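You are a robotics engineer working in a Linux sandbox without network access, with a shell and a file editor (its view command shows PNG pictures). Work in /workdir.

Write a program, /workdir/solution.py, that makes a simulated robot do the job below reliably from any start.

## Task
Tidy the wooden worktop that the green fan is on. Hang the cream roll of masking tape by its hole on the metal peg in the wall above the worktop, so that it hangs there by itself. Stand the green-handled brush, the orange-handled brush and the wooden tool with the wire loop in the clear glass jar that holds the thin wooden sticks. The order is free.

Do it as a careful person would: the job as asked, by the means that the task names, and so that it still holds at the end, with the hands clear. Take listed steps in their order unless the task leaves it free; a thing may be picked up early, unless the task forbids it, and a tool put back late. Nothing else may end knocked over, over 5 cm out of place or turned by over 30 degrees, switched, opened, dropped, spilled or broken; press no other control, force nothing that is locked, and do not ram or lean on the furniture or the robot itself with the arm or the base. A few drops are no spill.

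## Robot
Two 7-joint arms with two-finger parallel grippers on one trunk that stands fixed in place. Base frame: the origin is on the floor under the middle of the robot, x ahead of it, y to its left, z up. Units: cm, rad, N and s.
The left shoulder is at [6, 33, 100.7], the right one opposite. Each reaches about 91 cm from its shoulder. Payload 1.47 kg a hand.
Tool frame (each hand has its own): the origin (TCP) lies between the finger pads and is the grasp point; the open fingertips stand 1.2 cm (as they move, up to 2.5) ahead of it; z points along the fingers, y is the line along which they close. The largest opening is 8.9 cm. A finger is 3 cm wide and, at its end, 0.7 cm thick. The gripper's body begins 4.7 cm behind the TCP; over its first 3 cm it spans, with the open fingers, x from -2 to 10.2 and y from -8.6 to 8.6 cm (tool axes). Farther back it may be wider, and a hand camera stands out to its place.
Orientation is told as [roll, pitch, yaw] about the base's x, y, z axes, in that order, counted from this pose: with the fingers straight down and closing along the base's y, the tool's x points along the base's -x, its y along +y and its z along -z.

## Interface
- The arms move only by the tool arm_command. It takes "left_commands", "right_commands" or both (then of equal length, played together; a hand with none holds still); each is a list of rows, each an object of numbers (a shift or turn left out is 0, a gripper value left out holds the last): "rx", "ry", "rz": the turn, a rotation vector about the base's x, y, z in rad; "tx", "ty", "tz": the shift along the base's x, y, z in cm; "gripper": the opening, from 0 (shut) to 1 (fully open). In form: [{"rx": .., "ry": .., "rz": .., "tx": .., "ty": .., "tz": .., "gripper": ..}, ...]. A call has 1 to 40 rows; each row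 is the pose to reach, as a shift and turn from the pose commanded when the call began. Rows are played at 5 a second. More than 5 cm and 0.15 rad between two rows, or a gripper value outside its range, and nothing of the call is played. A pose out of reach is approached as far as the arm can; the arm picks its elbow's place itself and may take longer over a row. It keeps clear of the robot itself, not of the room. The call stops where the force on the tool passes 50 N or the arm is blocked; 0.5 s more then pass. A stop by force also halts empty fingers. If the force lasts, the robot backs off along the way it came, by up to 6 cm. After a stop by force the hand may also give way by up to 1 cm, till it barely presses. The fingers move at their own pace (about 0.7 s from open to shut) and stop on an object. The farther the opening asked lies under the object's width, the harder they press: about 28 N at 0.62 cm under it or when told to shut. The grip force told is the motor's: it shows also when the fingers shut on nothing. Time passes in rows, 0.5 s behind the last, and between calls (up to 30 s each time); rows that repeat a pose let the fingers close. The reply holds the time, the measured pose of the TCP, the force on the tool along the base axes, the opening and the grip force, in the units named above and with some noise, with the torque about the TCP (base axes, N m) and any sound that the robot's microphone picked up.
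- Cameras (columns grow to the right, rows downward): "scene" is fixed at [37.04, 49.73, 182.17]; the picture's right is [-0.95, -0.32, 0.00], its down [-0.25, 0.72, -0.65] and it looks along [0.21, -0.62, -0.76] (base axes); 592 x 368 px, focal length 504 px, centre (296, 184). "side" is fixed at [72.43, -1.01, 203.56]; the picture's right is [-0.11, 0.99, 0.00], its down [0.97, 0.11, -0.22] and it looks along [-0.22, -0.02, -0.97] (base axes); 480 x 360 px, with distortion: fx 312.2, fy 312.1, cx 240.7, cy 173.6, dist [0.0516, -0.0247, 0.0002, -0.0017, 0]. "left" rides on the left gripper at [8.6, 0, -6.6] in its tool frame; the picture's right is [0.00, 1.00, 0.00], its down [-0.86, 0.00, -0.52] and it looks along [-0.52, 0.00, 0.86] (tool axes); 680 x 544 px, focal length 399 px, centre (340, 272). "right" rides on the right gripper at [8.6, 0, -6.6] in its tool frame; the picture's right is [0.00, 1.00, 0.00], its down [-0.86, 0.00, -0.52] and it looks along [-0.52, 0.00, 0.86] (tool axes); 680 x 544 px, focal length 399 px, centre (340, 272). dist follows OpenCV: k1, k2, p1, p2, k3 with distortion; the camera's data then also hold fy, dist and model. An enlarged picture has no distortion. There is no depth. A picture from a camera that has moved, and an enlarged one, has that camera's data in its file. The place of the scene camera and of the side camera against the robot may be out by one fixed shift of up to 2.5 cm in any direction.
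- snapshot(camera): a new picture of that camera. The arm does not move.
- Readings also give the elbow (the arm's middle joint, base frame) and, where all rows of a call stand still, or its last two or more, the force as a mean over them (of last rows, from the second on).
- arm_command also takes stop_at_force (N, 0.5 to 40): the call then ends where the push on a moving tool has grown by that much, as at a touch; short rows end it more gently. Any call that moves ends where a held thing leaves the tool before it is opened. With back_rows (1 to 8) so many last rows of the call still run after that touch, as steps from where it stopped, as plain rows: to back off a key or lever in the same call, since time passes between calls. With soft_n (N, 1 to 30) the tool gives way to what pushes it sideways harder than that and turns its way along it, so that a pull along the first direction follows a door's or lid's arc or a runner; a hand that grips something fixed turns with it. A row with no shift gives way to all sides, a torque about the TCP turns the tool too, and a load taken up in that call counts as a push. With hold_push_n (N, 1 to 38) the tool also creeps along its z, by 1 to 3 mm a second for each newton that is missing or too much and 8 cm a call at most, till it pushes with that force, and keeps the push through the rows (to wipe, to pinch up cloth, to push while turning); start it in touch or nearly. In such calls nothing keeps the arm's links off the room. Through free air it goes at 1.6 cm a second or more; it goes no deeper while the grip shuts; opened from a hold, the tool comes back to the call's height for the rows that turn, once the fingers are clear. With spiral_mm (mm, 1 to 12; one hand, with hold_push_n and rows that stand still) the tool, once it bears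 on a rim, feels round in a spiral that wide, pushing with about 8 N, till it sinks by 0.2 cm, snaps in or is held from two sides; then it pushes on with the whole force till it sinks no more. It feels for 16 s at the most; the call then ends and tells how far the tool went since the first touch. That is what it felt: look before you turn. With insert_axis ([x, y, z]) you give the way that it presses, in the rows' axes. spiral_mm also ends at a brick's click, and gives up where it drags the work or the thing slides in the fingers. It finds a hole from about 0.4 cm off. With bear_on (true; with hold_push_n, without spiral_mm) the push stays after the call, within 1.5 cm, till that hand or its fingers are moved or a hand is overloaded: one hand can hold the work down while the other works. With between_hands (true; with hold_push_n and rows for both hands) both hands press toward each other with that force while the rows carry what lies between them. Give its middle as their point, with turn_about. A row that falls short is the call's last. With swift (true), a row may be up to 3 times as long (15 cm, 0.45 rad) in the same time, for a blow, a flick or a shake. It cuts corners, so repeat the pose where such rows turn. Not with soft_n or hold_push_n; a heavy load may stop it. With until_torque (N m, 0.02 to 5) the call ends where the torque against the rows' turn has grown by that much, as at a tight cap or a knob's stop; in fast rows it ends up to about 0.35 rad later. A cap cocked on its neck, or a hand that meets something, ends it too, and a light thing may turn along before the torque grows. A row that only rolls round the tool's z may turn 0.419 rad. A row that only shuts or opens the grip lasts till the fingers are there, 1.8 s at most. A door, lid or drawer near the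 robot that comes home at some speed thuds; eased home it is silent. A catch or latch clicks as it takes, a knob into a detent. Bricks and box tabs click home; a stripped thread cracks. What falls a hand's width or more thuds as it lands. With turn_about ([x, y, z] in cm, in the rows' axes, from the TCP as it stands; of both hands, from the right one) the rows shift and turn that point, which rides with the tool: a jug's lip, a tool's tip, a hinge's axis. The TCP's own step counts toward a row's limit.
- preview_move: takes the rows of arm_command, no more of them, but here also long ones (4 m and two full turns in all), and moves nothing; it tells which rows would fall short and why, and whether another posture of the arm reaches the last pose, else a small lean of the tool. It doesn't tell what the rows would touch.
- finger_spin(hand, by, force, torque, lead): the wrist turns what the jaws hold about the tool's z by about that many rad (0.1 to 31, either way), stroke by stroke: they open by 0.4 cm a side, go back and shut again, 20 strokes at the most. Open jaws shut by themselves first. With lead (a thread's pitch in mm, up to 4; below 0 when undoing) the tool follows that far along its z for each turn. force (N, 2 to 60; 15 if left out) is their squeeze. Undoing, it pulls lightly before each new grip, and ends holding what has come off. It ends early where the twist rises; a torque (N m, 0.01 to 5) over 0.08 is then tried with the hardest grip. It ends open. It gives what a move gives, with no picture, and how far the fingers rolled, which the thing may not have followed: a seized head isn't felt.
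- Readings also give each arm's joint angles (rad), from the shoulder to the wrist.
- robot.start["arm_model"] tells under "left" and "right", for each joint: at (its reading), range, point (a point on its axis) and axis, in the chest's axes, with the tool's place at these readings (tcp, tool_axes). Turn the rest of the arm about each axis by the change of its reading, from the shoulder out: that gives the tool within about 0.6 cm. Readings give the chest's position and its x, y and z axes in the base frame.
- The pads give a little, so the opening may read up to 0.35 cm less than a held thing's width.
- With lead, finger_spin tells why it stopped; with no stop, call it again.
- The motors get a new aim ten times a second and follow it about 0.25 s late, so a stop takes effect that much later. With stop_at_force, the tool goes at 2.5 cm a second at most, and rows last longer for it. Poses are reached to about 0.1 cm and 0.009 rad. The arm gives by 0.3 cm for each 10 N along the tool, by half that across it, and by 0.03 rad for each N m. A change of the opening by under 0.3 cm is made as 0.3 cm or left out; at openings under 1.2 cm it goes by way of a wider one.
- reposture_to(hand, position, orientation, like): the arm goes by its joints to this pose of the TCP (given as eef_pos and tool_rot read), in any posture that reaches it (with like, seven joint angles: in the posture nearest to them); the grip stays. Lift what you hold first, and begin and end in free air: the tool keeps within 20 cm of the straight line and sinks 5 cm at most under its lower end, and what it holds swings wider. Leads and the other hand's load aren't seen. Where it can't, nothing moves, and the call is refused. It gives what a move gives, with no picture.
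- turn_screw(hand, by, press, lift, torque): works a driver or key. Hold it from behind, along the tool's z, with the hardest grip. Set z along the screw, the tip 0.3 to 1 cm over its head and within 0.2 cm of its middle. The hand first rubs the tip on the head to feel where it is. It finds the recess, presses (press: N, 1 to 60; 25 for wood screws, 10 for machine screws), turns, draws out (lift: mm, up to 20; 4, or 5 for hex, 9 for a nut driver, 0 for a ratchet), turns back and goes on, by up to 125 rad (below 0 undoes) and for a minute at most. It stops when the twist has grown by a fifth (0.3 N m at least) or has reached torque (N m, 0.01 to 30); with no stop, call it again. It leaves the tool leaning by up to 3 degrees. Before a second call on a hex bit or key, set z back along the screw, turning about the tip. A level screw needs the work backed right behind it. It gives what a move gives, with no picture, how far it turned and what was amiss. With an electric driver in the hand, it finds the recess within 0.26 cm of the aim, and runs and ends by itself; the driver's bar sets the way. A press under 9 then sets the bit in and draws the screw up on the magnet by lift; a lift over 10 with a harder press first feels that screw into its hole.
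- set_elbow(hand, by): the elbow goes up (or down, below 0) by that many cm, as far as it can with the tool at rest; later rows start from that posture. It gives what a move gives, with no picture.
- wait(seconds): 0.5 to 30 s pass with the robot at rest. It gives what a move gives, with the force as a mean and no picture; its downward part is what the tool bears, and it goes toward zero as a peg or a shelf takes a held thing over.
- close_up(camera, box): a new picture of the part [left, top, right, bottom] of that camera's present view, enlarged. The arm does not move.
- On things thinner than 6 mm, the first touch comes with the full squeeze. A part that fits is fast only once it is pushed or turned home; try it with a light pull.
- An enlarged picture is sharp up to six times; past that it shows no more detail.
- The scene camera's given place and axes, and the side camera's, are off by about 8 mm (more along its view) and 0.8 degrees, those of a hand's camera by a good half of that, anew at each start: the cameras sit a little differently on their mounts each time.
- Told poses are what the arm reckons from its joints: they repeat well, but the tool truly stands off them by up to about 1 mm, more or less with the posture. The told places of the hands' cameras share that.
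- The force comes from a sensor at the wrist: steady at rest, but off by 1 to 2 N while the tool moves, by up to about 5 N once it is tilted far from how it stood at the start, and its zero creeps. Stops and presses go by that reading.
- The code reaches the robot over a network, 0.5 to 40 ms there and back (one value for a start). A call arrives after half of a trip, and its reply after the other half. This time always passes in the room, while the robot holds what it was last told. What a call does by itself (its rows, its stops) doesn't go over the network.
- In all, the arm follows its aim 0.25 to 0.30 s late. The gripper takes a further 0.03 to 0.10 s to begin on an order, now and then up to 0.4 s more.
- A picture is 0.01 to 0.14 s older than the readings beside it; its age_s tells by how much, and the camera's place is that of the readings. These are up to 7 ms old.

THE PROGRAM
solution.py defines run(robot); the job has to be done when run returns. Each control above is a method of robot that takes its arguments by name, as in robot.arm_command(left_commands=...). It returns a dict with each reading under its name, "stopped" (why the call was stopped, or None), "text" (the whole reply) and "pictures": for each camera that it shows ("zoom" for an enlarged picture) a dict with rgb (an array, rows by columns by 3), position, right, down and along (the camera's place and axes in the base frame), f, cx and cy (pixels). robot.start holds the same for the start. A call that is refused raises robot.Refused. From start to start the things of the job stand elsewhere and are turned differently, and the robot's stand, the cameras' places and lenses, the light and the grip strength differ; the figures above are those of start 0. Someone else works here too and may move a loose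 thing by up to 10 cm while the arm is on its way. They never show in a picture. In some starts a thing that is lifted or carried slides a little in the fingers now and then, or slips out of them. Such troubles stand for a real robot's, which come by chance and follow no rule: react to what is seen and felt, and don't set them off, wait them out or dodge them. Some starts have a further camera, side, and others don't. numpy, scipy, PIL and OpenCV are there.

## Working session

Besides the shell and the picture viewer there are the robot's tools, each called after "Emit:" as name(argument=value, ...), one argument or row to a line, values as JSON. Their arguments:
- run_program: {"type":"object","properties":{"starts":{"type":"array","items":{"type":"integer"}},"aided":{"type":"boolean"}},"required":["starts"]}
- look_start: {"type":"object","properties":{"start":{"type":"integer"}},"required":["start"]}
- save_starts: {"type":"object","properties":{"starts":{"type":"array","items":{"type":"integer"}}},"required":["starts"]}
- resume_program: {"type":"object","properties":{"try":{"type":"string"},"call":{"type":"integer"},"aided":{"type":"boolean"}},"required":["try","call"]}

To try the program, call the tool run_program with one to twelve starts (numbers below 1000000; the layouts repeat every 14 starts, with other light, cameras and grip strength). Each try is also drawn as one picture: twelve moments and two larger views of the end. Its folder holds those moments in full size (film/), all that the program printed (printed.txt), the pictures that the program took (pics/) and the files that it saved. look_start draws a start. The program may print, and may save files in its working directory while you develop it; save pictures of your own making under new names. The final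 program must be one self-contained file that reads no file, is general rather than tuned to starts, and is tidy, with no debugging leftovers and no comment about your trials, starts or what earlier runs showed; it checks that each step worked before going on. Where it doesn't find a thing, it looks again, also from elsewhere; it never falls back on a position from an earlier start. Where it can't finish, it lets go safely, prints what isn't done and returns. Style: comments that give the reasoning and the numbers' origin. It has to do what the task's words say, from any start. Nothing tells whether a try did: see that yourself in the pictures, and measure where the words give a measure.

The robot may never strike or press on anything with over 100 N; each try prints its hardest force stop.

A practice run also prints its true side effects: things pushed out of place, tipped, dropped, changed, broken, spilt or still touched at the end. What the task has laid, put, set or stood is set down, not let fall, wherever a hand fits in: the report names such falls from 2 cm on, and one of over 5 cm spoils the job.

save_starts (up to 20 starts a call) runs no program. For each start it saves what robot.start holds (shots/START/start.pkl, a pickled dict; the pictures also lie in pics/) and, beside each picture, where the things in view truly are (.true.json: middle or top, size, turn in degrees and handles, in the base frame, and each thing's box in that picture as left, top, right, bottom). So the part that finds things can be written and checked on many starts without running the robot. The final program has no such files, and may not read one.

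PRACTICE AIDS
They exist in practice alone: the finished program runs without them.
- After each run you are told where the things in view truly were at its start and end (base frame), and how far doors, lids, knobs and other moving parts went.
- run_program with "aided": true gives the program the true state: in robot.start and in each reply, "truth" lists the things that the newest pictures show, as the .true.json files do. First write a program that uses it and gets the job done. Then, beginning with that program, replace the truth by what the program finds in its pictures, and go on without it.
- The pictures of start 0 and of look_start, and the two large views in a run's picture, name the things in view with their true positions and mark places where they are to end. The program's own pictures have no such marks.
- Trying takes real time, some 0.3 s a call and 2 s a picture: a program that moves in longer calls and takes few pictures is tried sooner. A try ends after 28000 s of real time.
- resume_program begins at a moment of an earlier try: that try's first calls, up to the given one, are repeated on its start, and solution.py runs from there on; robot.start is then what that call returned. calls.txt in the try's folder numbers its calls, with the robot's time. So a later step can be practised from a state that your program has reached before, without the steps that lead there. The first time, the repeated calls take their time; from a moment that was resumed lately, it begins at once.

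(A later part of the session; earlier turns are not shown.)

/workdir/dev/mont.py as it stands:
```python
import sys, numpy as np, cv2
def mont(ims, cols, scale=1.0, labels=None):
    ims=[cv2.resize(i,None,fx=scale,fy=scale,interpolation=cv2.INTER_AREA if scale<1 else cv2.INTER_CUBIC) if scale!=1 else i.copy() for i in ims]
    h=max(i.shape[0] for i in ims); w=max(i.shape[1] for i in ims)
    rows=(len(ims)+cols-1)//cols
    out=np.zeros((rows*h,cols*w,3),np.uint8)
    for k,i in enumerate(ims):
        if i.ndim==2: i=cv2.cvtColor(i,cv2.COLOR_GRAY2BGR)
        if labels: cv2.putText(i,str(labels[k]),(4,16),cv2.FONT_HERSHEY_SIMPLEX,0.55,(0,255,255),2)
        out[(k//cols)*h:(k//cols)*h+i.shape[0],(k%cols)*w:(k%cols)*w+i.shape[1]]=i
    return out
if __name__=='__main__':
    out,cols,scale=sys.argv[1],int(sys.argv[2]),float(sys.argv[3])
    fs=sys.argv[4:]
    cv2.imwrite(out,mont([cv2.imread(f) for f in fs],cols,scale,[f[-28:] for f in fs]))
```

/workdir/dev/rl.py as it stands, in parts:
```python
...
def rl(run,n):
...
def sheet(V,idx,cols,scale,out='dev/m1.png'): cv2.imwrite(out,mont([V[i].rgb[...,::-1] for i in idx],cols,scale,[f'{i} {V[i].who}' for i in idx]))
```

```bash
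cd /workdir && cat src/p6_stand.py
```

```text
# ---------------------------------------------------------------------------
# Taking a tool. The hand leans over its head and pinches the ferrule with the pads' corners.
# A quarter turn then hangs it foot down, with the hand beside the jar and clear of the sticks.
# ---------------------------------------------------------------------------

LEANS = np.radians((55, 45))    # the more the hand leans, the nearer it gets to the rim later
# held: the tool's foot and direction in the tool frame, once the fingers have shut
Grasp = collections.namedtuple("Grasp", "pose opening along held for_jar")
# The outline of a pad, seen along the closing line.
PAD_OUTLINE = np.vstack([np.linspace((-PAD_HALF_WIDTH, 0, fingertip(1)), (PAD_HALF_WIDTH, 0, fingertip(1)), 30),
                         *(np.linspace((x, 0, fingertip(1)), (x, 0, -1), 30) for x in (-PAD_HALF_WIDTH, PAD_HALF_WIDTH))])


def pinch(tool, place, z, along, yaw, pitch, roll=0.0, spare=0.8, for_jar=False):
    """Grasp of a lying tool at this place along it, with the lowest corner of the pads on the wood."""
    foot, direction = place
    frame, radius, point = hand_axes(yaw, pitch, roll), tool.radius(along), foot + along * direction
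    pad = PAD_OUTLINE @ frame.T
    span = pad[pad[:, 2] < pad[:, 2].min() + 1.5 * radius] @ heading(yaw)      # the part that meets the tool
    skew = abs(np.sin(yaw - bearing(direction)))
    # Room for the tool between the pads, also where it passes askew, and some to spare on each side.
    opening = (np.ptp(span) * skew + 2 * radius) / np.sqrt(1 - skew ** 2) + 2 * spare
    position = point - heading(yaw) * (span.max() + span.min()) / 2
    position[2] = z - pad[:, 2].min() + (opening / 2 + 0.7) * abs(np.sin(roll))
    # Shutting, the pads centre the tool and turn it square to them.
    squared = unit(direction @ frame * (1, 0, 1))
    held = (point - position) @ frame * (1, 0, 1) - along * squared, squared
    return Grasp((position, frame), opening, along, held, for_jar)


def tool_points(tool, place):
    return np.linspace(place[0], place[0] + tool.length * place[1], 12)


def room_for(grasp, solids):
    """Least clearance of the hand on its way down to the grasp."""
    poses = [shifted(grasp.pose, rise * UP) for rise in (0, HOVER / 2, HOVER)]
    room = np.inf if all(map(reachable, poses)) else -np.inf
    for pose in poses:
        room = min(room, clearance(pose, grasp.opening, solids)) if room > 0 else room
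    return room


def jar_pinches(tool, place, z):
    return [pinch(tool, place, z, tool.pinch, bearing(-place[1]), lean, for_jar=True) for lean in LEANS]


def tool_grasps(scene, tool):
    """Grasps, best first: those that serve for the jar, then any by which to lay the tool somewhere better."""
    place, z, solids = scene.lying[tool], scene.top.z, scene.solids("worktop", tool.name)
    for grasp in jar_pinches(tool, place, z):
        # The pads need the wood under them to feel its level.
        if room_for(grasp, solids) > 1.2 and scene.top.holds(place[0] + tool.pinch * place[1], 1.0):
            yield grasp
    alongs = [along for along in np.arange(1.5, tool.handle + 1, 1.0)
              if tool.radius(along) > 0.24 and scene.top.holds(place[0] + along * place[1], 1.0)]
    # Square grasps first; only a tool wedged between obstacles needs the hand askew or tipped sideways.
    for skews, rolls, spare, least in (((0,), (0,), 0.8, 1.2), ((0, 15, -15, 30, -30, 40, -40), (0, 5, -5), 0.45, 0.2)):
        rated = []
        for along, side, pitch, skew, roll in itertools.product(alongs, (0, 180), (0, 15, -15, 30, -30, 45, 60), skews, rolls):
            if roll and tool.radius(along) < 0.35:      # tipped pads would miss a thin handle
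                continue
            grasp = pinch(tool, place, z, along, bearing(place[1]) + np.radians(side + skew), *np.radians((pitch, roll)), spare)
            room = room_for(grasp, solids)
            if room > least:
                # A tool taken askew swings round as the pads shut, and needs room for that and for the lift.
                lifted = grasp.pose[0] + tool_points(tool, grasp.held) @ grasp.pose[1].T + np.outer((0, 1, 2), UP)[:, None]
                cramped = max(1.0 - min(solid.clearance(lifted).min() for solid in solids), 0)
                awkward = abs(along - tool.length / 2) / 20 + abs(pitch) / 200 + abs(skew) / 150 + abs(roll) / 25
                rated.append((min(room, 2.0) - cramped - awkward, grasp))
        yield from (grasp for _, grasp in sorted(rated, key=lambda pair: -pair[0])[:8])


def look_at_tool(scene, tool):
    """Find the tool anew from close above, and return how far it has moved. Two views a sidestep apart agree
    only on what lies on the wood, not on glare or the sticks. They aim short, to see past the fingers."""
    before = tool_points(tool, scene.lying[tool])
    centre = before.mean(0)
    out = heading(bearing(centre - SHOULDER))
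    views = [scene.look(centre + 33 * UP + aside * np.cross(UP, out), centre - 6 * out, out) for aside in (4, -4)]
    place = find_lying_tool(tool, views, scene.top, centre, 19)
    note("tool look", s=scene.top.last_score, centre=place and place[0] + place[1] * tool.length / 2, yaw=place and np.degrees(bearing(place[1]))) #DEV
    if place is None:
        raise Trouble(f"the {tool.name} is no longer near where it was seen")
    scene.lying[tool] = place
    return np.linalg.norm(tool_points(tool, place) - before, axis=1).max()


def tool_in_place(scene, tool, grasp):
    """Whether the tool still shows at its place, from just above the grasp. Only a plain view tells it lengthwise."""
    foot, direction = scene.lying[tool]
    seen, score = fit_lying_tool(ToolMatch(tool, [scene.picture()]), foot, direction)
    shift = seen[0] - foot + grasp.along * (seen[1] - direction)
    note("glimpse", s=score, aside=np.cross(direction, shift)[2], along=shift @ direction) #DEV
    return (score > TOOL_GLIMPSED and abs(np.cross(direction, shift)[2]) < 0.3
            and (score < TOOL_SEEN or abs(shift @ direction) < 0.8))


def take_tool(scene, tool):
    """Grip the tool and lift it a little. Returns the grasp."""
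    hand, doubted = scene.hand, False
    for _ in range(5):
        # If the look from above finds it unmoved after a doubt, the fingers only hid it.
        certain = look_at_tool(scene, tool) < 0.4 and doubted
        for grasp in tool_grasps(scene, tool):
            hand.grip(grasp.opening)
            if scene.reach(shifted(grasp.pose, HOVER * UP)):
                break
        else:
            raise Trouble(f"the hand cannot get at the {tool.name}")
        note("grasp", tool=tool.name, s=grasp.along, jar=grasp.for_jar, ang=np.degrees(hand_angles(grasp.pose)), op=grasp.opening, room=room_for(grasp, scene.solids("worktop", tool.name)), j=hand.reading["right_joint angles"]) #DEV
        doubted = not (certain or tool_in_place(scene, tool, grasp))
        if doubted:
            continue
        if not hand.feel(shifted(grasp.pose, 0.5 * UP), 3.0, 0.3):
            hand.feel(shifted(grasp.pose, -0.8 * UP), 3.0, 0.08)      # slowly, so that the pads barely press the wood
        note("touch", dz=hand.pose[0][2] - grasp.pose[0][2]) #DEV
        # Higher than the wood, the fingers have come down on the tool or on something else.
        if hand.pose[0][2] - grasp.pose[0][2] < 0.35:
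            hand.go(shifted(hand.pose, 0.05 * UP))
            width = 2 * tool.radius(grasp.along)
            if scene.shut_on(max(width - 0.4, 0.2), width + 0.35, [tool_points(tool, grasp.held)]):
                del scene.lying[tool]
                scene.let_into_jar.discard(tool)
                return grasp
        hand.go(shifted(grasp.pose, HOVER * UP), 1.0)
    raise Trouble(f"the fingers did not get hold of the {tool.name}")


def lay_tool(scene, tool, grasp):
    """Lay the held tool down in the open, turned so that the hand can lean over its head."""
    top, solids, (position, frame) = scene.top, scene.solids("worktop"), scene.taken_at[0]
    spots = grid(top.middle, 24, 3.0, top.z + max(tool.radii)).reshape(-1, 3)
    # Nearest first to a spot 6 cm short of the middle, which is clear of the things along the wall.
    spots = spots[np.argsort(np.linalg.norm(spots - top.middle + (6, 0, 0), axis=1))]
    spots = spots[top.holds(spots, tool.length / 2 + 1)]
    for least, centre, swing in itertools.product((3.0, 1.5), spots, (45, 75, 15, 105, -15, -45)):
        direction = -heading(bearing(centre - SHOULDER) + np.radians(swing))
        place = centre - direction * tool.length / 2, direction
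        laid = turn((bearing(direction) - bearing(frame @ grasp.held[1])) * UP) @ frame
        pose = np.append((centre - laid @ tool_points(tool, grasp.held).mean(0))[:2], position[2]), laid
        if (min(solid.clearance(tool_points(tool, place)) for solid in solids) > least
                and room_for(jar_pinches(tool, place, top.z)[0], solids) > least
                and room_for(grasp._replace(pose=pose), solids) > least
                and scene.reach(shifted(pose, HOVER * UP))):
            break
    else:
        raise Trouble(f"no free place to lay the {tool.name}")
    scene.picture() #DEV
    scene.set_down(pose, grasp.opening)
    scene.lying[tool] = place
    note("laid", centre=centre, yaw=np.degrees(bearing(place[1]))) #DEV


# ---------------------------------------------------------------------------
# Standing it in the jar.
# ---------------------------------------------------------------------------

ENTRY_RADIUS = 1.8      # the foot goes down this far from the jar's axis, on the hand's side of the sticks
ABOVE_RIM = (JAR_HEIGHT + 2.0) * UP
RELEASE_OPENING = 1.8


def entry_sides(scene, tried):
    """Sides of the jar (as angles), best first: free of sticks, toward the open worktop, not tried in vain.
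    From above, an empty jar shows only circles: any edge across them belongs to something that stands in it."""
    view, offsets = scene.look_into_jar(), grid((0, 0), JAR_RADIUS, 0.05, 0)
    sheet = cv2.GaussianBlur(view.sample(view.tone, scene.jar + JAR_HEIGHT * UP + offsets), (0, 0), 1.5)
    gx, gy = (cv2.Sobel(sheet, cv2.CV_32F, *order) / 2 for order in ((1, 0), (0, 1)))
    radius, angle = np.linalg.norm(offsets, axis=-1), np.arctan2(offsets[..., 1], offsets[..., 0])
    across = np.linalg.norm(gx * offsets[..., 1:2] - gy * offsets[..., :1], axis=-1) / np.maximum(radius, 0.5)
    # The floor shows within 2 cm of the middle, and feet there do no harm. What shows further out leans on the rim.
    clutter = np.clip(across / 0.1 - 0.5, 0, 1) * (radius > 2.1) * (radius < JAR_RADIUS - 0.1)

    def cost(side):
        def near(other, width):
            return np.exp(-(wrap(other - side) / width) ** 2)

        return (np.sum(clutter * near(angle, 1.0)) / max(clutter.sum(), 1) + sum(0.2 * near(other, 0.3) for other in tried)
                - 0.2 * near(bearing(scene.top.middle - scene.jar), 1.0))

    sides = sorted(np.radians(np.arange(-180, 180, 10)), key=cost)
    note("sides", best=[(int(round(np.degrees(s))), cost(s)) for s in sides[:4]]) #DEV
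    return sides


def holding_pose(held, foot, side):
    """Hand pose, on that side, that has the held tool's foot at this place. Its head leans 4 degrees
    away from the hand, so that it tips toward the far rim when it is let go."""
    frame = hand_axes(side, np.arctan2(held[1][0], -held[1][2]) + np.radians(4))
    return foot - frame @ held[0], frame


def withdrawn(pose, side):
    """Where the open fingers are clear of the tool that they have let go."""
    return shifted(pose, -3 * pose[1][:, 2] + 2 * heading(side) + UP)


def wait_by_jar(scene, held, side):
    """Hold the tool upright on that side of the jar, where the camera has the jar's foot in view and
    bare wood behind the tool's foot. False if there is no such place, or no room to go in from there."""
    out, solids = heading(side), scene.solids("worktop")
    lowest = holding_pose(held, scene.jar + ENTRY_RADIUS * out + 2 * UP, side)
    if not all(reachable(pose) and clearance(pose, RELEASE_OPENING, scene.solids("jar", "sticks")) > 1.0
               for pose in (lowest, withdrawn(lowest, side))):
        return False
    for away, aside in itertools.product((13, 18), (7, -7, 10, -10)):
        foot = scene.jar + ABOVE_RIM + away * out + aside * np.cross(UP, out)
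        pose = holding_pose(held, foot, side)
        # Lines of sight past the last 3 cm of the tool and 3 cm more, from there on to the wood.
        eye, ends = pose[0] + pose[1] @ CAMERA_AT, foot + np.outer((-3, -1.5, 0, 1.5, 3), UP)
        behind = np.linspace(ends, eye + (ends - eye) * (scene.top.z - eye[2]) / (ends[:, 2:] - eye[2]), 12)
        if (min(solid.clearance(behind).min() for solid in solids) > 1.5 and scene.top.holds(behind[-1], 1).all()
                and reachable(pose, 2.0) and scene.reach(pose)):
            return True
    return False


def lower_into_jar(scene, tool, gripped, side):
    """From beside the jar, take the tool down into it. False, with the tool outside again, if it did not go in."""
    hand, out = scene.hand, heading(side)
    held = held_tool(tool, scene.picture(), gripped)
    if held is None:
        raise Trouble(f"the {tool.name} is not seen in the hand")
    note("   est in hand", at=held[0] + held[1] * tool.length / 2, w=scene.hand.opening) #DEV
    scene.load = [tool_points(tool, held)]
    if not scene.sees_jar():
        return False
    # The foot comes in over the rim from outside the sticks' reach.
    outside, entry = (holding_pose(held, scene.jar + ABOVE_RIM + away * out, side) for away in (7, ENTRY_RADIUS))
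    hand.follow(between(hand.pose, outside, 2.0) + between(outside, entry, 1.0))
    scene.picture() #DEV
    # Down till the foot feels the floor or the fingers are 0.35 cm above the rim.
    points = entry[0] + hand_points(RELEASE_OPENING) @ entry[1].T - scene.jar
    over_rim = points[np.linalg.norm(points[:, :2], axis=1) < JAR_RADIUS + 0.3]
    depth = min(over_rim[:, 2].min() - JAR_HEIGHT - 0.35, ABOVE_RIM[2] - JAR_FLOOR + 0.4)
    touched = hand.feel(shifted(entry, -depth * UP), 2.5, 0.3)
    note("inserted", side=np.degrees(side), touched=touched, foot=hand.pose[0] + hand.pose[1] @ held[0] - scene.jar, depth=depth) #DEV
    # Stopped over 1.5 cm short, it has met a stick or the rim.
    if entry[0][2] - hand.pose[0][2] > depth - 1.5 and scene.sees_jar():
        return True
    hand.follow(between(hand.pose, entry, 1.0) + between(entry, outside, 1.0))
    return False


def stand_tool(scene, tool, gripped, sides):
    hand, tried = scene.hand, []
    for _ in range(5):
        side = next((side for side in sides if wait_by_jar(scene, gripped, side)), None)
        if side is None:
            raise Trouble("the hand cannot get at the jar")
        if lower_into_jar(scene, tool, gripped, side):
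            scene.let_go(RELEASE_OPENING)
            scene.let_into_jar.add(tool)
            hand.go(withdrawn(hand.pose, side), 0.7)
            hand.go(shifted(hand.pose, 5 * UP + heading(side)))
            return
        tried.append(side)
        sides = entry_sides(scene, tried)
    raise Trouble(f"the {tool.name} did not go into the jar")


def tidy_tool(scene, tool):
    # The jar is looked into first, so that the tool is carried only a short way, and low.
    sides = entry_sides(scene, [])
    for _ in range(4):
        grasp = take_tool(scene, tool)
        if grasp.for_jar:
            return stand_tool(scene, tool, grasp.held, sides)
        lay_tool(scene, tool, grasp)
    raise Trouble(f"the {tool.name} could not be turned to suit the hand")


def tool_stands(scene, tool):
    """Whether the tool is in the jar. Sticks may hide it from one side, so the hand looks from up to three."""
    for angle in bearing(scene.top.middle - scene.jar) + np.radians((25, -20, 95)):
        view = scene.look(scene.jar + 18 * heading(angle) + 30 * UP, scene.jar + 5 * UP, heading(angle - np.pi / 2), zoom=2)
        note("stands", s=[standing_score(t, view, scene.jar) for t in TOOLS]) #DEV
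        if standing_score(tool, view, scene.jar) > TOOL_STANDS:
            return True
    if tool not in scene.let_into_jar:
        return False
    # Pale wood behind glass and brushes may not show at all. It went in, so it is there unless it lies outside.
    scene.survey()
    return tool not in scene.lying
```

```bash
cd /workdir && ls runs/014_start66 runs/014_start66/film; sed 's/ j=.*//' runs/014_start66/log.txt | grep -i "roll\|peg\|PRINT" | cut -c1-200
```

```text
runs/014_start66:
calls.txt
data.pkl
film
film.png
log.txt
pics
printed.txt
solution.py

runs/014_start66/film:
00_0s.png
01_26s.png
02_63s.png
03_88s.png
04_126s.png
05_163s.png
06_197s.png
07_253s.png
08_319s.png
09_404s.png
10_504s.png
11_615s.png
   28 c22 v6 survey: roll=[58.81,-22.06,87.05] rs=0.88 wire=[57.84,-29.28,87.5] gree=[60.66,2.8,87.34] oran=[42.97,3.17,87.34]
   63 c42 v13 peg: peg=[89.89,4.95,127.07] miss=0.08 s=[0.48,0.72]
   78 c48 v14    truth moved roll: to=[67.0,-16.3,87.9] by=[8.2,5.7,0.0] yaw=-90.00 tilt=0
   78 c48 v14 roll look: roll=[66.36,-18.41,87.05] s=0.19
   78 c48 v14 PRINT Setback with the roll of tape: the roll is no longer where it was seen: 
  108 c69 v20 survey: roll=[67.06,-16.41,87.05] rs=0.87 wire=[57.83,-29.26,87.5] gree=[60.67,2.86,87.34] oran=[42.96,3.17,87.34]
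  388 c224 v57 roll look: roll=[67.06,-16.36,87.05] s=0.60
  395 c228 v58    truth in hand roll: at=[0.05,-4.34,1.83] yaw=-91.00 tilt=0
  395 c228 v58 roll held: s=0.33 xz=[0.0,1.76] tip=-0.45 k=0.88 w=0.84
  406 c233 v59    truth in hand roll: at=[-0.01,-4.4,1.81] yaw=93.00 tilt=90
  406 c233 v59 roll held: s=0.39 xz=[0.02,2.02] tip=-0.13 k=0.88 w=0.84
  418 c236 v59 roll lowered: by=[0.06,-0.06,2.52] touched=True F=[-0.4,1.8,-0.4] w=0.84
  438 c246 v60    truth moved roll: to=[85.1,5.0,123.6] by=[7.8,0.3,-2.5] yaw=69.00 tilt=85
  438 c246 v60 roll hangs: s=0.76 at=[-3.83,-0.02,0.57,-0.04]
  489 c278 v68 survey: roll=None rs=0.27
  528 c296 v74 roll hangs: s=0.77 at=[-3.85,-0.05,0.57,-0.04]
  581 c328 v82 survey: roll=None rs=0.24
```

View /workdir/runs/014_start66/film.png

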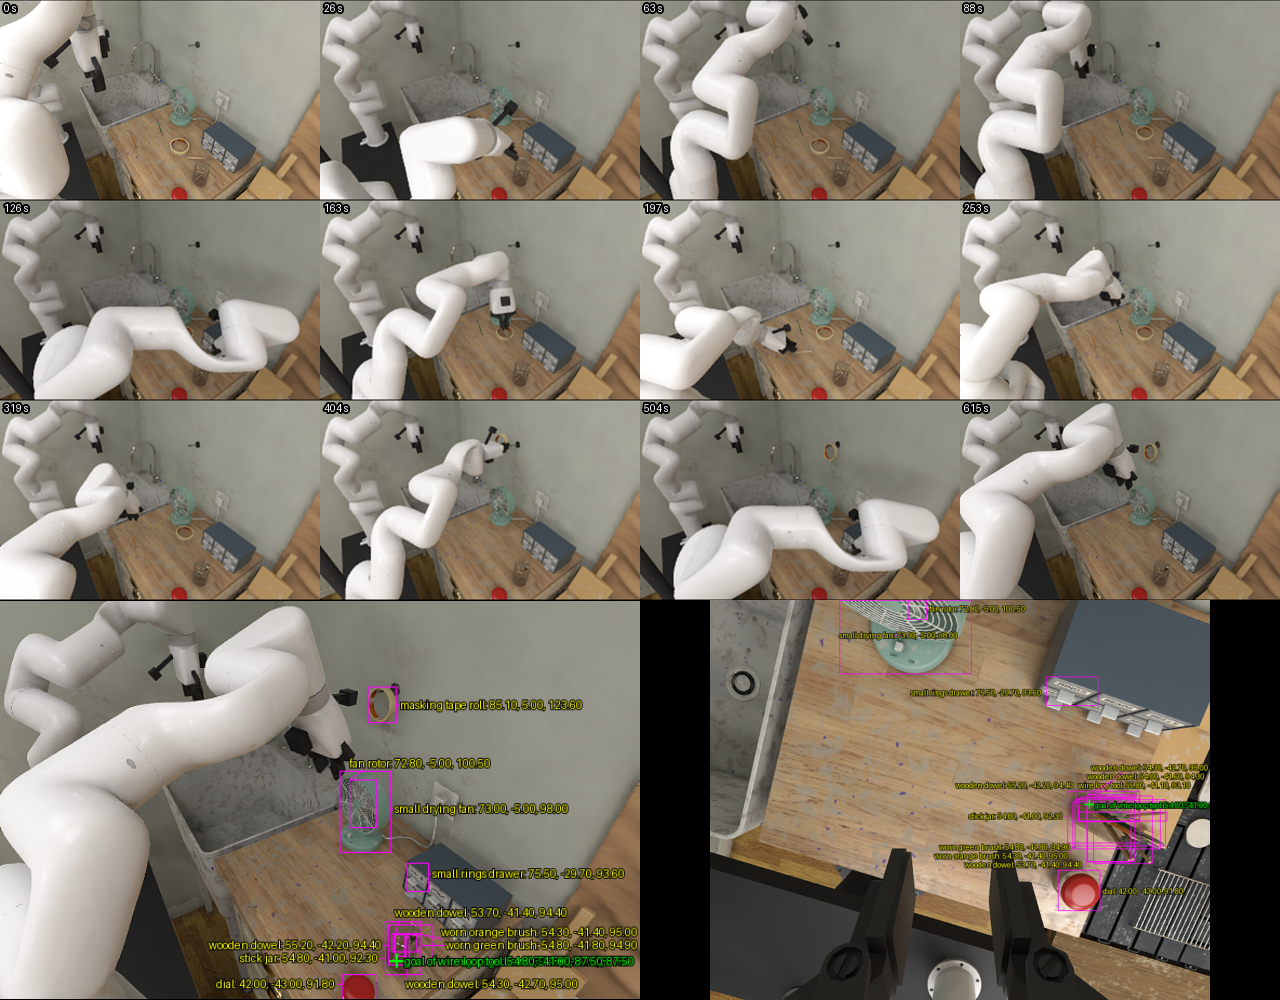

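```bash
cd /workdir && sed 's/ j=.*//' runs/014_start66/log.txt | cut -c1-170; cat dev/rl.py
```

```text
   12 c9 v2 straighten: was=[0.36,0.02,-0.41,1.23,0.53,1.85,-1.47] to=[-0.05,0.01,0.0,1.23,0.52,1.84,-1.46] dev=0.07 room=4.00
   13 c10 v2 straightened: now=[0.36,0.02,-0.41,1.23,0.53,1.85,-1.47] st=None
   26 c20 v5 straighten: was=[0.1,-0.84,-0.39,2.29,0.3,1.05,-0.52] to=[-0.47,-0.73,-0.08,2.25,0.7,1.24,-0.83] dev=0.66 room=4.00
   28 c21 v5 straightened: now=[-0.46,-0.74,-0.08,2.26,0.69,1.23,-0.83] st=None
   28 c22 v6 survey: roll=[58.81,-22.06,87.05] rs=0.88 wire=[57.84,-29.28,87.5] gree=[60.66,2.8,87.34] oran=[42.97,3.17,87.34]
   46 c25 v7 jar top: jar=[54.86,-41.06,87.05] s=0.52
   63 c42 v13 peg: peg=[89.89,4.95,127.07] miss=0.08 s=[0.48,0.72]
   78 c48 v14    truth moved roll: to=[67.0,-16.3,87.9] by=[8.2,5.7,0.0] yaw=-90.00 tilt=0
   78 c48 v14 roll look: roll=[66.36,-18.41,87.05] s=0.19
   78 c48 v14 PRINT Setback with the roll of tape: the roll is no longer where it was seen: 
   98 c60 v17 straighten: was=[0.52,0.32,0.55,1.28,-0.88,1.37,1.03] to=[0.95,0.28,-0.02,1.29,-0.69,1.28,0.95] dev=0.65 room=4.00
   99 c61 v17 straightened: now=[0.95,0.28,-0.02,1.29,-0.69,1.28,0.96] st=None
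  106 c67 v19 straighten: was=[0.47,-1.08,-0.51,2.36,-0.1,1.02,-0.15] to=[-0.41,-0.83,-0.09,2.32,0.66,1.23,-0.77] dev=1.83 room=4.00
  108 c68 v19 straightened: now=[-0.39,-0.83,-0.1,2.32,0.64,1.22,-0.75] st=None
  108 c69 v20 survey: roll=[67.06,-16.41,87.05] rs=0.87 wire=[57.83,-29.26,87.5] gree=[60.67,2.86,87.34] oran=[42.96,3.17,87.34]
  123 c71 v20 straighten: was=[-0.15,0.19,-0.4,1.44,0.64,1.64,-2.17] to=[-0.5,0.18,0.01,1.44,0.57,1.61,-2.13] dev=0.15 room=3.15
  124 c72 v20 straightened: now=[-0.42,0.18,-0.09,1.44,0.59,1.62,-2.14] st=None
  124 c73 v21 jar top: jar=[54.86,-41.06,87.05] s=0.47
  126 c77 v23 jar top: jar=[54.86,-41.06,87.05] s=0.48
  126 c78 v24 sides: best=[[70.0,-0.11],[80.0,-0.11],[60.0,-0.1],[90.0,-0.09]]
  131 c80 v24 straighten: was=[-0.44,-0.2,0.52,1.93,-0.05,1.02,0.07] to=[0.12,-0.17,0.0,1.93,-0.19,1.04,0.17] dev=0.40 room=4.00
  133 c81 v24 straightened: now=[0.12,-0.17,0.01,1.93,-0.18,1.03,0.16] st=None
  135 c85 v26 tool look: s=0.89 centre=[62.49,-32.41,87.5] yaw=-34.46
  148 c90 v26 grasp: tool=wire loop tool s=4.50 jar=False ang=[144.02,-30.0,0.0] op=2.47 room=2.14
  148 c91 v27 glimpse: s=0.79 aside=-0.01 along=0.64
  153 c93 v27 touch: dz=-0.04
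  156 c95 v27 grip: w=0.88
  171 c101 v28    truth in hand loop: at=[-0.1,-0.02,2.91] yaw=152.00 tilt=1
  178 c104 v28 laid: centre=[48.76,-19.36,87.5] yaw=152.69
  184 c107 v29    truth moved loop: to=[48.8,-19.4,87.4] by=[0.0,0.0,-2.5] yaw=152.00 tilt=1
  186 c110 v30 tool look: s=0.85 centre=[48.82,-19.41,87.5] yaw=151.16
  192 c113 v30 straighten: was=[-0.15,-0.69,0.73,2.48,-0.56,0.76,1.4] to=[0.72,-0.47,0.05,2.43,-1.04,1.1,1.74] dev=1.56 room=4.00
  194 c114 v30 straightened: now=[0.68,-0.47,0.08,2.43,-1.03,1.09,1.74] st=None
  197 c115 v30 grasp: tool=wire loop tool s=8.80 jar=True ang=[-50.55,55.0,0.0] op=2.25 room=2.87
  197 c116 v31 glimpse: s=0.80 aside=0.13 along=-0.15
  202 c118 v31 touch: dz=-0.03
  204 c120 v31 grip: w=0.72
  214 c124 v31 straighten: was=[1.2,0.31,-0.87,1.44,-0.24,1.76,-1.09] to=[0.5,0.23,-0.01,1.43,-0.43,1.82,-0.94] dev=1.14 room=4.00
  216 c125 v31 straightened: now=[0.5,0.23,-0.01,1.42,-0.43,1.82,-0.94] st=None
  216 c126 v32    truth in hand loop: at=[0.51,-0.04,4.64] yaw=-89.00 tilt=84
  216 c126 v32 tool held: gain=0.50 start=-0.10 end=0.10 skew=-0.04 step=0.14
  216 c126 v32    est in hand: at=[0.47,-0.01,4.62] w=0.72
  216 c127 v33    truth in hand loop: at=[0.51,-0.04,4.64] yaw=-89.00 tilt=84
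  216 c127 v33 jar side: s=0.54 d=[0.05,-0.25,0.0]
  220 c129 v34    truth in hand loop: at=[0.6,-0.07,4.64] yaw=-91.00 tilt=84
  228 c131 v34 inserted: side=80.00 touched=False foot=[0.31,1.76,3.61] depth=8.92
  228 c132 v35    truth in hand loop: at=[0.58,-0.08,4.63] yaw=-90.00 tilt=84
  228 c132 v35 jar side: s=0.45 d=[0.05,-0.15,0.0]
  238 c138 v36    truth moved loop: to=[55.6,-40.8,93.0] by=[0.5,-1.2,-3.3] yaw=-85.00 tilt=85
  238 c138 v36 stands: s=[0.37,0.23,0.19]
  244 c140 v36 straighten: was=[1.58,-0.66,-1.56,1.48,-0.11,1.47,-1.68] to=[-0.5,0.18,0.01,1.45,0.57,1.6,-2.13] dev=16.29 room=3.18
  248 c141 v36 straightened: now=[-0.48,0.18,-0.01,1.44,0.57,1.61,-2.12] st=None
  248 c142 v37 jar top: jar=[54.86,-41.01,87.05] s=0.49
  248 c143 v38 sides: best=[[70.0,-0.02],[80.0,-0.01],[60.0,-0.01],[50.0,0.0]]
  255 c146 v38 straighten: was=[-0.37,-0.14,0.91,1.84,-0.02,1.02,0.05] to=[0.6,-0.08,0.0,1.84,-0.17,1.03,0.15] dev=0.88 room=4.00
  257 c147 v38 straightened: now=[0.56,-0.08,0.04,1.84,-0.17,1.03,0.15] st=None
  259 c151 v40 tool look: s=0.88 centre=[58.1,-4.71,87.34] yaw=-108.64
  267 c155 v40 grasp: tool=green brush s=12.70 jar=True ang=[46.94,55.0,0.0] op=2.15 room=2.20
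  267 c156 v41 glimpse: s=0.90 aside=0.01 along=-0.13
  273 c158 v41 touch: dz=-0.02
  275 c160 v41 grip: w=0.60
  284 c165 v42    truth in hand green: at=[1.43,0.02,6.23] yaw=74.00 tilt=87
  284 c165 v42 tool held: gain=0.63 start=0.05 end=-0.15 skew=0.06 step=0.62
  284 c165 v42    est in hand: at=[1.34,0.02,6.29] w=0.60
  284 c166 v43    truth in hand green: at=[1.43,0.02,6.23] yaw=74.00 tilt=87
  284 c166 v43 jar side: s=0.48 d=[0.0,-0.2,0.0]
  287 c168 v44    truth in hand green: at=[1.52,0.03,6.32] yaw=63.00 tilt=86
  297 c170 v44 inserted: side=70.00 touched=True foot=[0.6,1.7,0.54] depth=12.40
  297 c171 v45    truth in hand green: at=[1.51,0.0,6.3] yaw=70.00 tilt=85
  297 c171 v45    truth moved loop: to=[55.7,-41.1,93.1] by=[0.1,-0.3,0.1] yaw=-95.00 tilt=84
  297 c171 v45 jar side: s=0.41 d=[0.0,-0.25,0.0]
  307 c177 v46    truth moved green: to=[54.7,-41.7,94.9] by=[-0.6,-2.0,-0.6] yaw=73.00 tilt=67
  307 c177 v46 stands: s=[0.21,0.43,0.19]
  313 c179 v46 straighten: was=[1.61,-0.85,-1.42,1.47,-0.32,1.51,-1.54] to=[-0.5,0.18,0.01,1.44,0.57,1.61,-2.13] dev=19.92 room=3.09
  313 c181 v47 jar top: jar=[54.86,-41.06,87.05] s=0.46
  313 c182 v48 sides: best=[[80.0,-0.04],[70.0,-0.04],[90.0,-0.03],[60.0,-0.03]]
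  323 c188 v49 straighten: was=[0.94,-0.59,-0.32,2.26,-0.06,1.08,0.01] to=[0.53,-0.55,-0.01,2.25,0.18,1.09,-0.19] dev=0.37 room=4.00
  325 c189 v49 straightened: now=[0.53,-0.55,-0.01,2.25,0.18,1.09,-0.19] st=None
  325 c190 v50 tool look: s=0.85 centre=[41.33,-4.71,87.34] yaw=-101.36
  330 c193 v50 straighten: was=[1.01,-0.75,-0.62,2.58,0.55,0.68,-1.31] to=[0.28,-0.57,-0.06,2.52,1.03,1.0,-1.65] dev=1.09 room=4.00
  332 c194 v50 straightened: now=[0.29,-0.58,-0.07,2.52,1.03,1.0,-1.65] st=None
  335 c195 v50 grasp: tool=orange brush s=12.70 jar=True ang=[45.14,55.0,0.0] op=2.15 room=4.00
  335 c196 v51 glimpse: s=0.88 aside=0.06 along=-0.12
  340 c198 v51 touch: dz=-0.03
  342 c200 v51 grip: w=0.60
  351 c205 v52    truth in hand orange: at=[1.49,0.0,6.27] yaw=73.00 tilt=87
  351 c205 v52 tool held: gain=0.64 start=-0.05 end=-0.20 skew=0.06 step=1.18
  351 c205 v52    est in hand: at=[1.38,0.02,6.32] w=0.60
  351 c206 v53    truth in hand orange: at=[1.49,0.0,6.27] yaw=73.00 tilt=87
  351 c206 v53 jar side: s=0.48 d=[0.05,-0.15,0.0]
  354 c208 v54    truth in hand orange: at=[1.5,-0.02,6.22] yaw=76.00 tilt=86
  364 c210 v54 inserted: side=80.00 touched=True foot=[0.23,1.78,0.42] depth=12.40
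  364 c211 v55    truth in hand green: at=[0.02,0.05,7.76] yaw=73.00 tilt=67
  364 c211 v55    truth in hand orange: at=[1.48,-0.0,6.24] yaw=82.00 tilt=85
  364 c211 v55 jar side: s=0.37 d=[0.05,-0.15,0.0]
  375 c217 v56    truth moved orange: to=[54.3,-41.4,95.0] by=[-0.7,-1.7,-0.5] yaw=74.00 tilt=69
  375 c217 v56 stands: s=[0.19,0.29,0.4]
  384 c221 v56 straighten: was=[-0.12,0.49,0.62,1.2,-0.28,1.53,2.29] to=[0.31,0.43,-0.0,1.21,-0.0,1.5,2.14] dev=0.94 room=3.97
  386 c222 v56 straightened: now=[0.3,0.42,0.0,1.22,-0.0,1.49,2.13] st=None
  388 c224 v57 roll look: roll=[67.06,-16.36,87.05] s=0.60
  394 c226 v57 grip: w=0.84
  395 c228 v58    truth in hand roll: at=[0.05,-4.34,1.83] yaw=-91.00 tilt=0
  395 c228 v58 roll held: s=0.33 xz=[0.0,1.76] tip=-0.45 k=0.88 w=0.84
  406 c233 v59    truth in hand roll: at=[-0.01,-4.4,1.81] yaw=93.00 tilt=90
  406 c233 v59 roll held: s=0.39 xz=[0.02,2.02] tip=-0.13 k=0.88 w=0.84
  418 c236 v59 roll lowered: by=[0.06,-0.06,2.52] touched=True F=[-0.4,1.8,-0.4] w=0.84
  428 c241 v59 straighten: was=[0.73,-0.22,-0.34,1.52,-0.11,1.44,0.08] to=[0.3,-0.21,0.0,1.52,-0.01,1.43,0.0] dev=0.25 room=4.00
  429 c242 v59 straightened: now=[0.29,-0.21,0.01,1.52,-0.0,1.44,0.0] st=None
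  438 c246 v60    truth moved roll: to=[85.1,5.0,123.6] by=[7.8,0.3,-2.5] yaw=69.00 tilt=85
  438 c246 v60 roll hangs: s=0.76 at=[-3.83,-0.02,0.57,-0.04]
  446 c250 v61 stands: s=[0.21,0.29,0.4]
  450 c252 v61 straighten: was=[-0.14,0.26,0.66,1.58,-0.91,1.66,1.02] to=[0.43,0.22,-0.02,1.59,-0.77,1.56,0.94] dev=0.61 room=4.00
  452 c253 v61 straightened: now=[0.42,0.22,-0.01,1.59,-0.77,1.57,0.94] st=None
  452 c254 v62 stands: s=[0.26,0.34,0.52]
  460 c257 v62 straighten: was=[0.85,-1.3,-0.83,2.32,-0.52,1.19,-1.32] to=[-0.62,-0.6,-0.05,2.3,0.72,1.32,-2.36] dev=7.08 room=3.74
  462 c258 v62 straightened: now=[-0.57,-0.6,-0.08,2.3,0.7,1.3,-2.34] st=None
  462 c259 v63 stands: s=[0.23,0.13,0.52]
  467 c261 v63 straighten: was=[-0.08,0.12,0.71,1.07,-0.02,1.85,-1.74] to=[0.53,0.1,0.0,1.07,0.08,1.86,-1.8] dev=0.34 room=4.00
  469 c262 v63 straightened: now=[0.48,0.1,0.06,1.07,0.07,1.86,-1.79] st=None
  479 c269 v65 straighten: was=[0.26,0.19,0.61,1.46,-0.8,1.21,0.94] to=[0.81,0.16,-0.01,1.47,-0.67,1.15,0.89] dev=0.47 room=4.00
  480 c270 v65 straightened: now=[0.78,0.16,0.01,1.47,-0.68,1.15,0.89] st=None
  487 c276 v67 straighten: was=[0.32,-0.84,-0.6,2.22,0.13,1.03,-0.48] to=[-0.62,-0.6,-0.06,2.17,0.76,1.3,-0.97] dev=1.97 room=4.00
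  489 c277 v67 straightened: now=[-0.58,-0.61,-0.08,2.17,0.74,1.28,-0.96] st=None
  489 c278 v68 survey: roll=None rs=0.27
  504 c281 v69 jar top: jar=[54.86,-41.06,87.05] s=0.43
  509 c284 v70 straighten: was=[-0.77,-0.92,0.87,2.5,0.3,0.64,-0.43] to=[0.24,-0.55,0.06,2.45,-0.81,0.84,0.38] dev=3.48 room=4.00
  511 c285 v70 straightened: now=[0.22,-0.55,0.07,2.45,-0.79,0.83,0.38] st=None
  511 c286 v71 stands: s=[0.2,0.27,0.39]
  515 c289 v72 stands: s=[0.27,0.35,0.52]
  519 c292 v73 stands: s=[0.22,0.27,0.4]
  528 c296 v74 roll hangs: s=0.77 at=[-3.85,-0.05,0.57,-0.04]
  537 c300 v75 stands: s=[0.2,0.25,0.39]
  541 c303 v76 stands: s=[0.28,0.32,0.53]
  549 c306 v76 straighten: was=[0.74,-1.19,-0.82,2.34,-0.39,1.12,-1.43] to=[-0.62,-0.6,-0.05,2.3,0.72,1.32,-2.35] dev=5.62 room=3.68
  552 c307 v76 straightened: now=[-0.56,-0.6,-0.09,2.3,0.7,1.3,-2.34] st=None
  552 c308 v77 stands: s=[0.22,0.14,0.52]
  557 c310 v77 straighten: was=[-0.33,0.02,0.99,1.28,0.03,1.52,-1.35] to=[0.64,0.01,0.0,1.28,0.05,1.53,-1.36] dev=0.12 room=4.00
  559 c311 v77 straightened: now=[-0.33,0.02,0.99,1.28,0.03,1.52,-1.35] st=None
  562 c314 v78 straighten: was=[-0.58,0.19,0.74,1.09,0.38,1.78,-1.34] to=[0.0,0.15,0.01,1.07,0.52,1.83,-1.41] dev=0.58 room=4.00
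  563 c315 v78 straightened: now=[-0.0,0.16,0.02,1.07,0.52,1.83,-1.41] st=None
  571 c319 v79 straighten: was=[0.63,0.47,0.38,1.05,-0.87,1.36,0.94] to=[0.89,0.45,-0.04,1.07,-0.66,1.28,0.87] dev=0.39 room=4.00
  573 c320 v79 straightened: now=[0.9,0.44,-0.04,1.07,-0.66,1.28,0.87] st=None
  579 c326 v81 straighten: was=[0.32,-0.81,-0.46,2.29,0.18,0.92,-0.38] to=[-0.32,-0.68,-0.07,2.25,0.67,1.1,-0.75] dev=0.92 room=4.00
  581 c327 v81 straightened: now=[-0.31,-0.68,-0.08,2.25,0.67,1.1,-0.76] st=None
  581 c328 v82 survey: roll=None rs=0.24
  596 c331 v83 jar top: jar=[54.86,-41.06,87.05] s=0.41
  602 c334 v84 straighten: was=[-0.67,-0.84,0.8,2.5,0.11,0.63,-0.29] to=[0.25,-0.54,0.06,2.45,-0.8,0.85,0.38] dev=2.63 room=4.00
  603 c335 v84 straightened: now=[0.23,-0.54,0.07,2.44,-0.79,0.84,0.38] st=None
  603 c336 v85 stands: s=[0.2,0.29,0.41]
  607 c339 v86 stands: s=[0.27,0.4,0.53]
  611 c342 v87 stands: s=[0.21,0.23,0.38]
  615 c345 v88 end: real=623.50
import sys,pickle,glob,re,time,os; sys.path.insert(0,'dev')
from mont import mont
for f in sorted(glob.glob('src/p[1-6]*.py')): exec(compile(open(f).read(),f,'exec'))
def note(tag,**k): pass
def rl(run,n):
    d=pickle.load(open(glob.glob(f'runs/{run:03d}_start{n}/data.pkl')[0],'rb'))
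    W=Worktop.__new__(Worktop); W.__dict__.update(d['top']); W.solids={k:[Solid(c) for c in v] for k,v in d['top']['solids'].items()}
    class L:
        def __len__(s): return len(d['views'])
        def who(s,w): return [i for i,v in enumerate(d['views']) if v['who']==w]
        def __getitem__(s,i):
            x=d['views'][i]; p=dict(x['p'],rgb=cv2.imdecode(np.frombuffer(x['jpg'],np.uint8),1))
            v=W.adopt(View(p,x['pose'],x['opening'],d['mount'])); v.truth=x['truth']; v.who=x['who']; v.joints=x['joints']; return v
    return L(),W,d
def sheet(V,idx,cols,scale,out='dev/m1.png'): cv2.imwrite(out,mont([V[i].rgb[...,::-1] for i in idx],cols,scale,[f'{i} {V[i].who}' for i in idx]))
```

```bash
cd /workdir && python -c "
exec(open('dev/rl.py').read()); V,W,d=rl(14,66); sheet(V,[59,60,74,61,62,63],3,0.7)"
```

```text
(no output)
```

View /workdir/dev/m1.png

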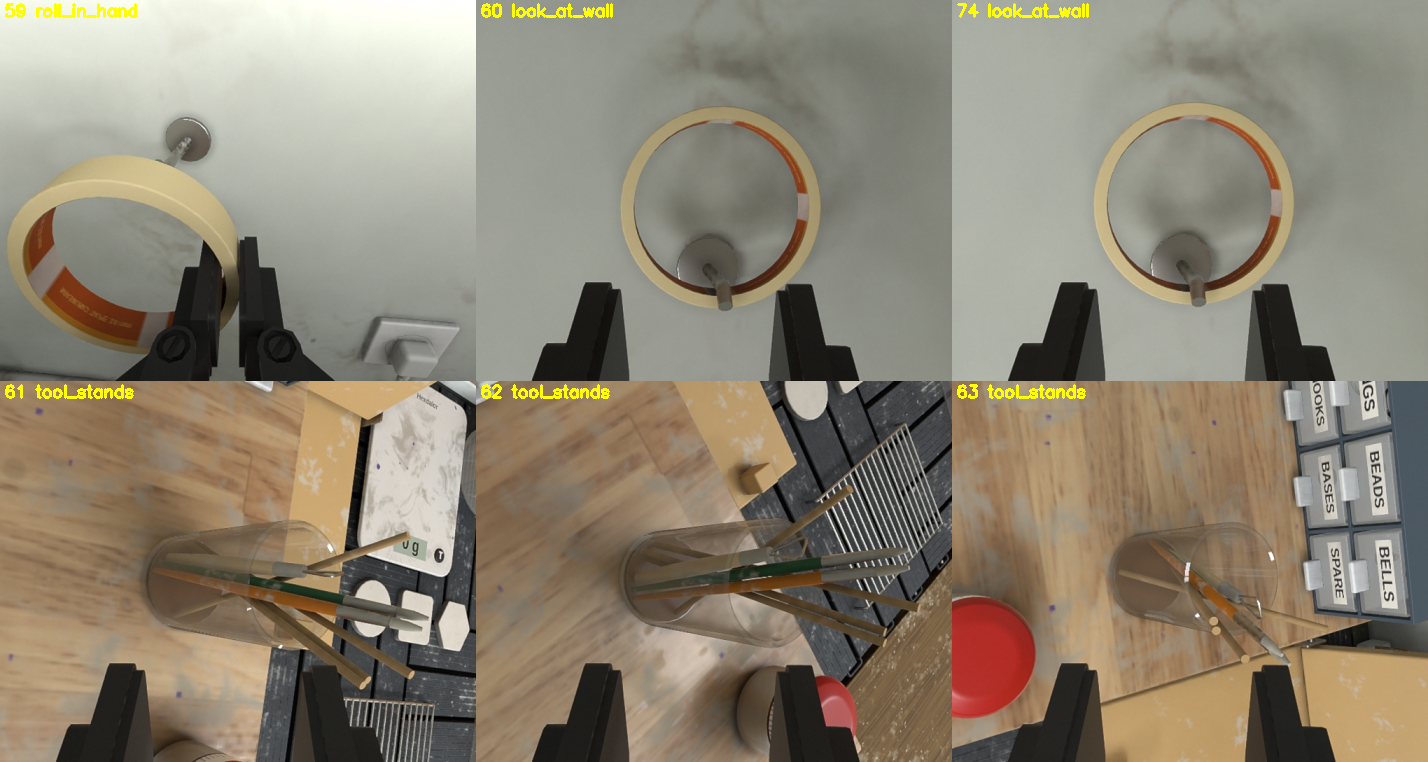

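```bash
cd /workdir && cp -r src dev/src_bak3 && cat dev/sub.py && grep -nv '#DEV$' src/*.py | awk '{l=$0; sub(/^[^:]*:[0-9]*:/,"",l); if (length(l)>120) print length(l), $0}'
```

```text
def sub(f,*pairs):
    s=open(f).read()
    for a,b in zip(pairs[::2],pairs[1::2]):
        assert s.count(a)==1,(f,a,s.count(a)); s=s.replace(a,b)
    open(f,'w').write(s)
124 src/p3_hand.py:136:        """Joint angles for this pose with the elbow on top (joint 3 near 0) and the wrist not flipped (joint 6 above 0)."""
121 src/p3_hand.py:211:                                                       orientation=self.reading["right_tool_rot"], like=upright.tolist())
122 src/p4_scene.py:72:        """Picture of the target from eye, with the camera on that side of the hand, or as near to that as the arm can."""
128 src/p4_scene.py:76:        roomy = (pose for pose in poses if reachable(pose, 2.0) and clearance(pose, self.hand.opening, solids, self.load) > 2.0)
121 src/p4_scene.py:154:        lines = [(view.eye, unit(foot - (PLATE_THICKNESS / 2, 0, 0) - view.eye)) for view, (foot, _) in zip(views, fits)]
134 src/p5_roll.py:75:    tried = itertools.product(np.arange(-0.8, 0.9, 0.2), np.arange(1.0, 3.6, 0.2), np.arange(-0.6, 0.61, 0.06), (0.88, 0.92, 0.96, 1))
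128 src/p5_roll.py:138:        tried = itertools.product(np.arange(-5, 0.1, 0.5), np.arange(-0.8, 0.9, 0.2), np.arange(-0.6, 0.7, 0.2), (-0.3, 0, 0.3))
122 src/p6_stand.py:13:                         *(np.linspace((x, 0, fingertip(1)), (x, 0, -1), 30) for x in (-PAD_HALF_WIDTH, PAD_HALF_WIDTH))])
127 src/p6_stand.py:62:        for along, side, pitch, skew, roll in itertools.product(alongs, (0, 180), (0, 15, -15, 30, -30, 45, 60), skews, rolls):
128 src/p6_stand.py:65:            grasp = pinch(tool, place, z, along, bearing(place[1]) + np.radians(side + skew), *np.radians((pitch, roll)), spare)
123 src/p6_stand.py:69:                lifted = grasp.pose[0] + tool_points(tool, grasp.held) @ grasp.pose[1].T + np.outer((0, 1, 2), UP)[:, None]
123 src/p6_stand.py:181:        return (np.sum(clutter * near(angle, 1.0)) / max(clutter.sum(), 1) + sum(0.2 * near(other, 0.3) for other in tried)
124 src/p6_stand.py:279:        view = scene.look(scene.jar + 18 * heading(angle) + 30 * UP, scene.jar + 5 * UP, heading(angle - np.pi / 2), zoom=2)
```

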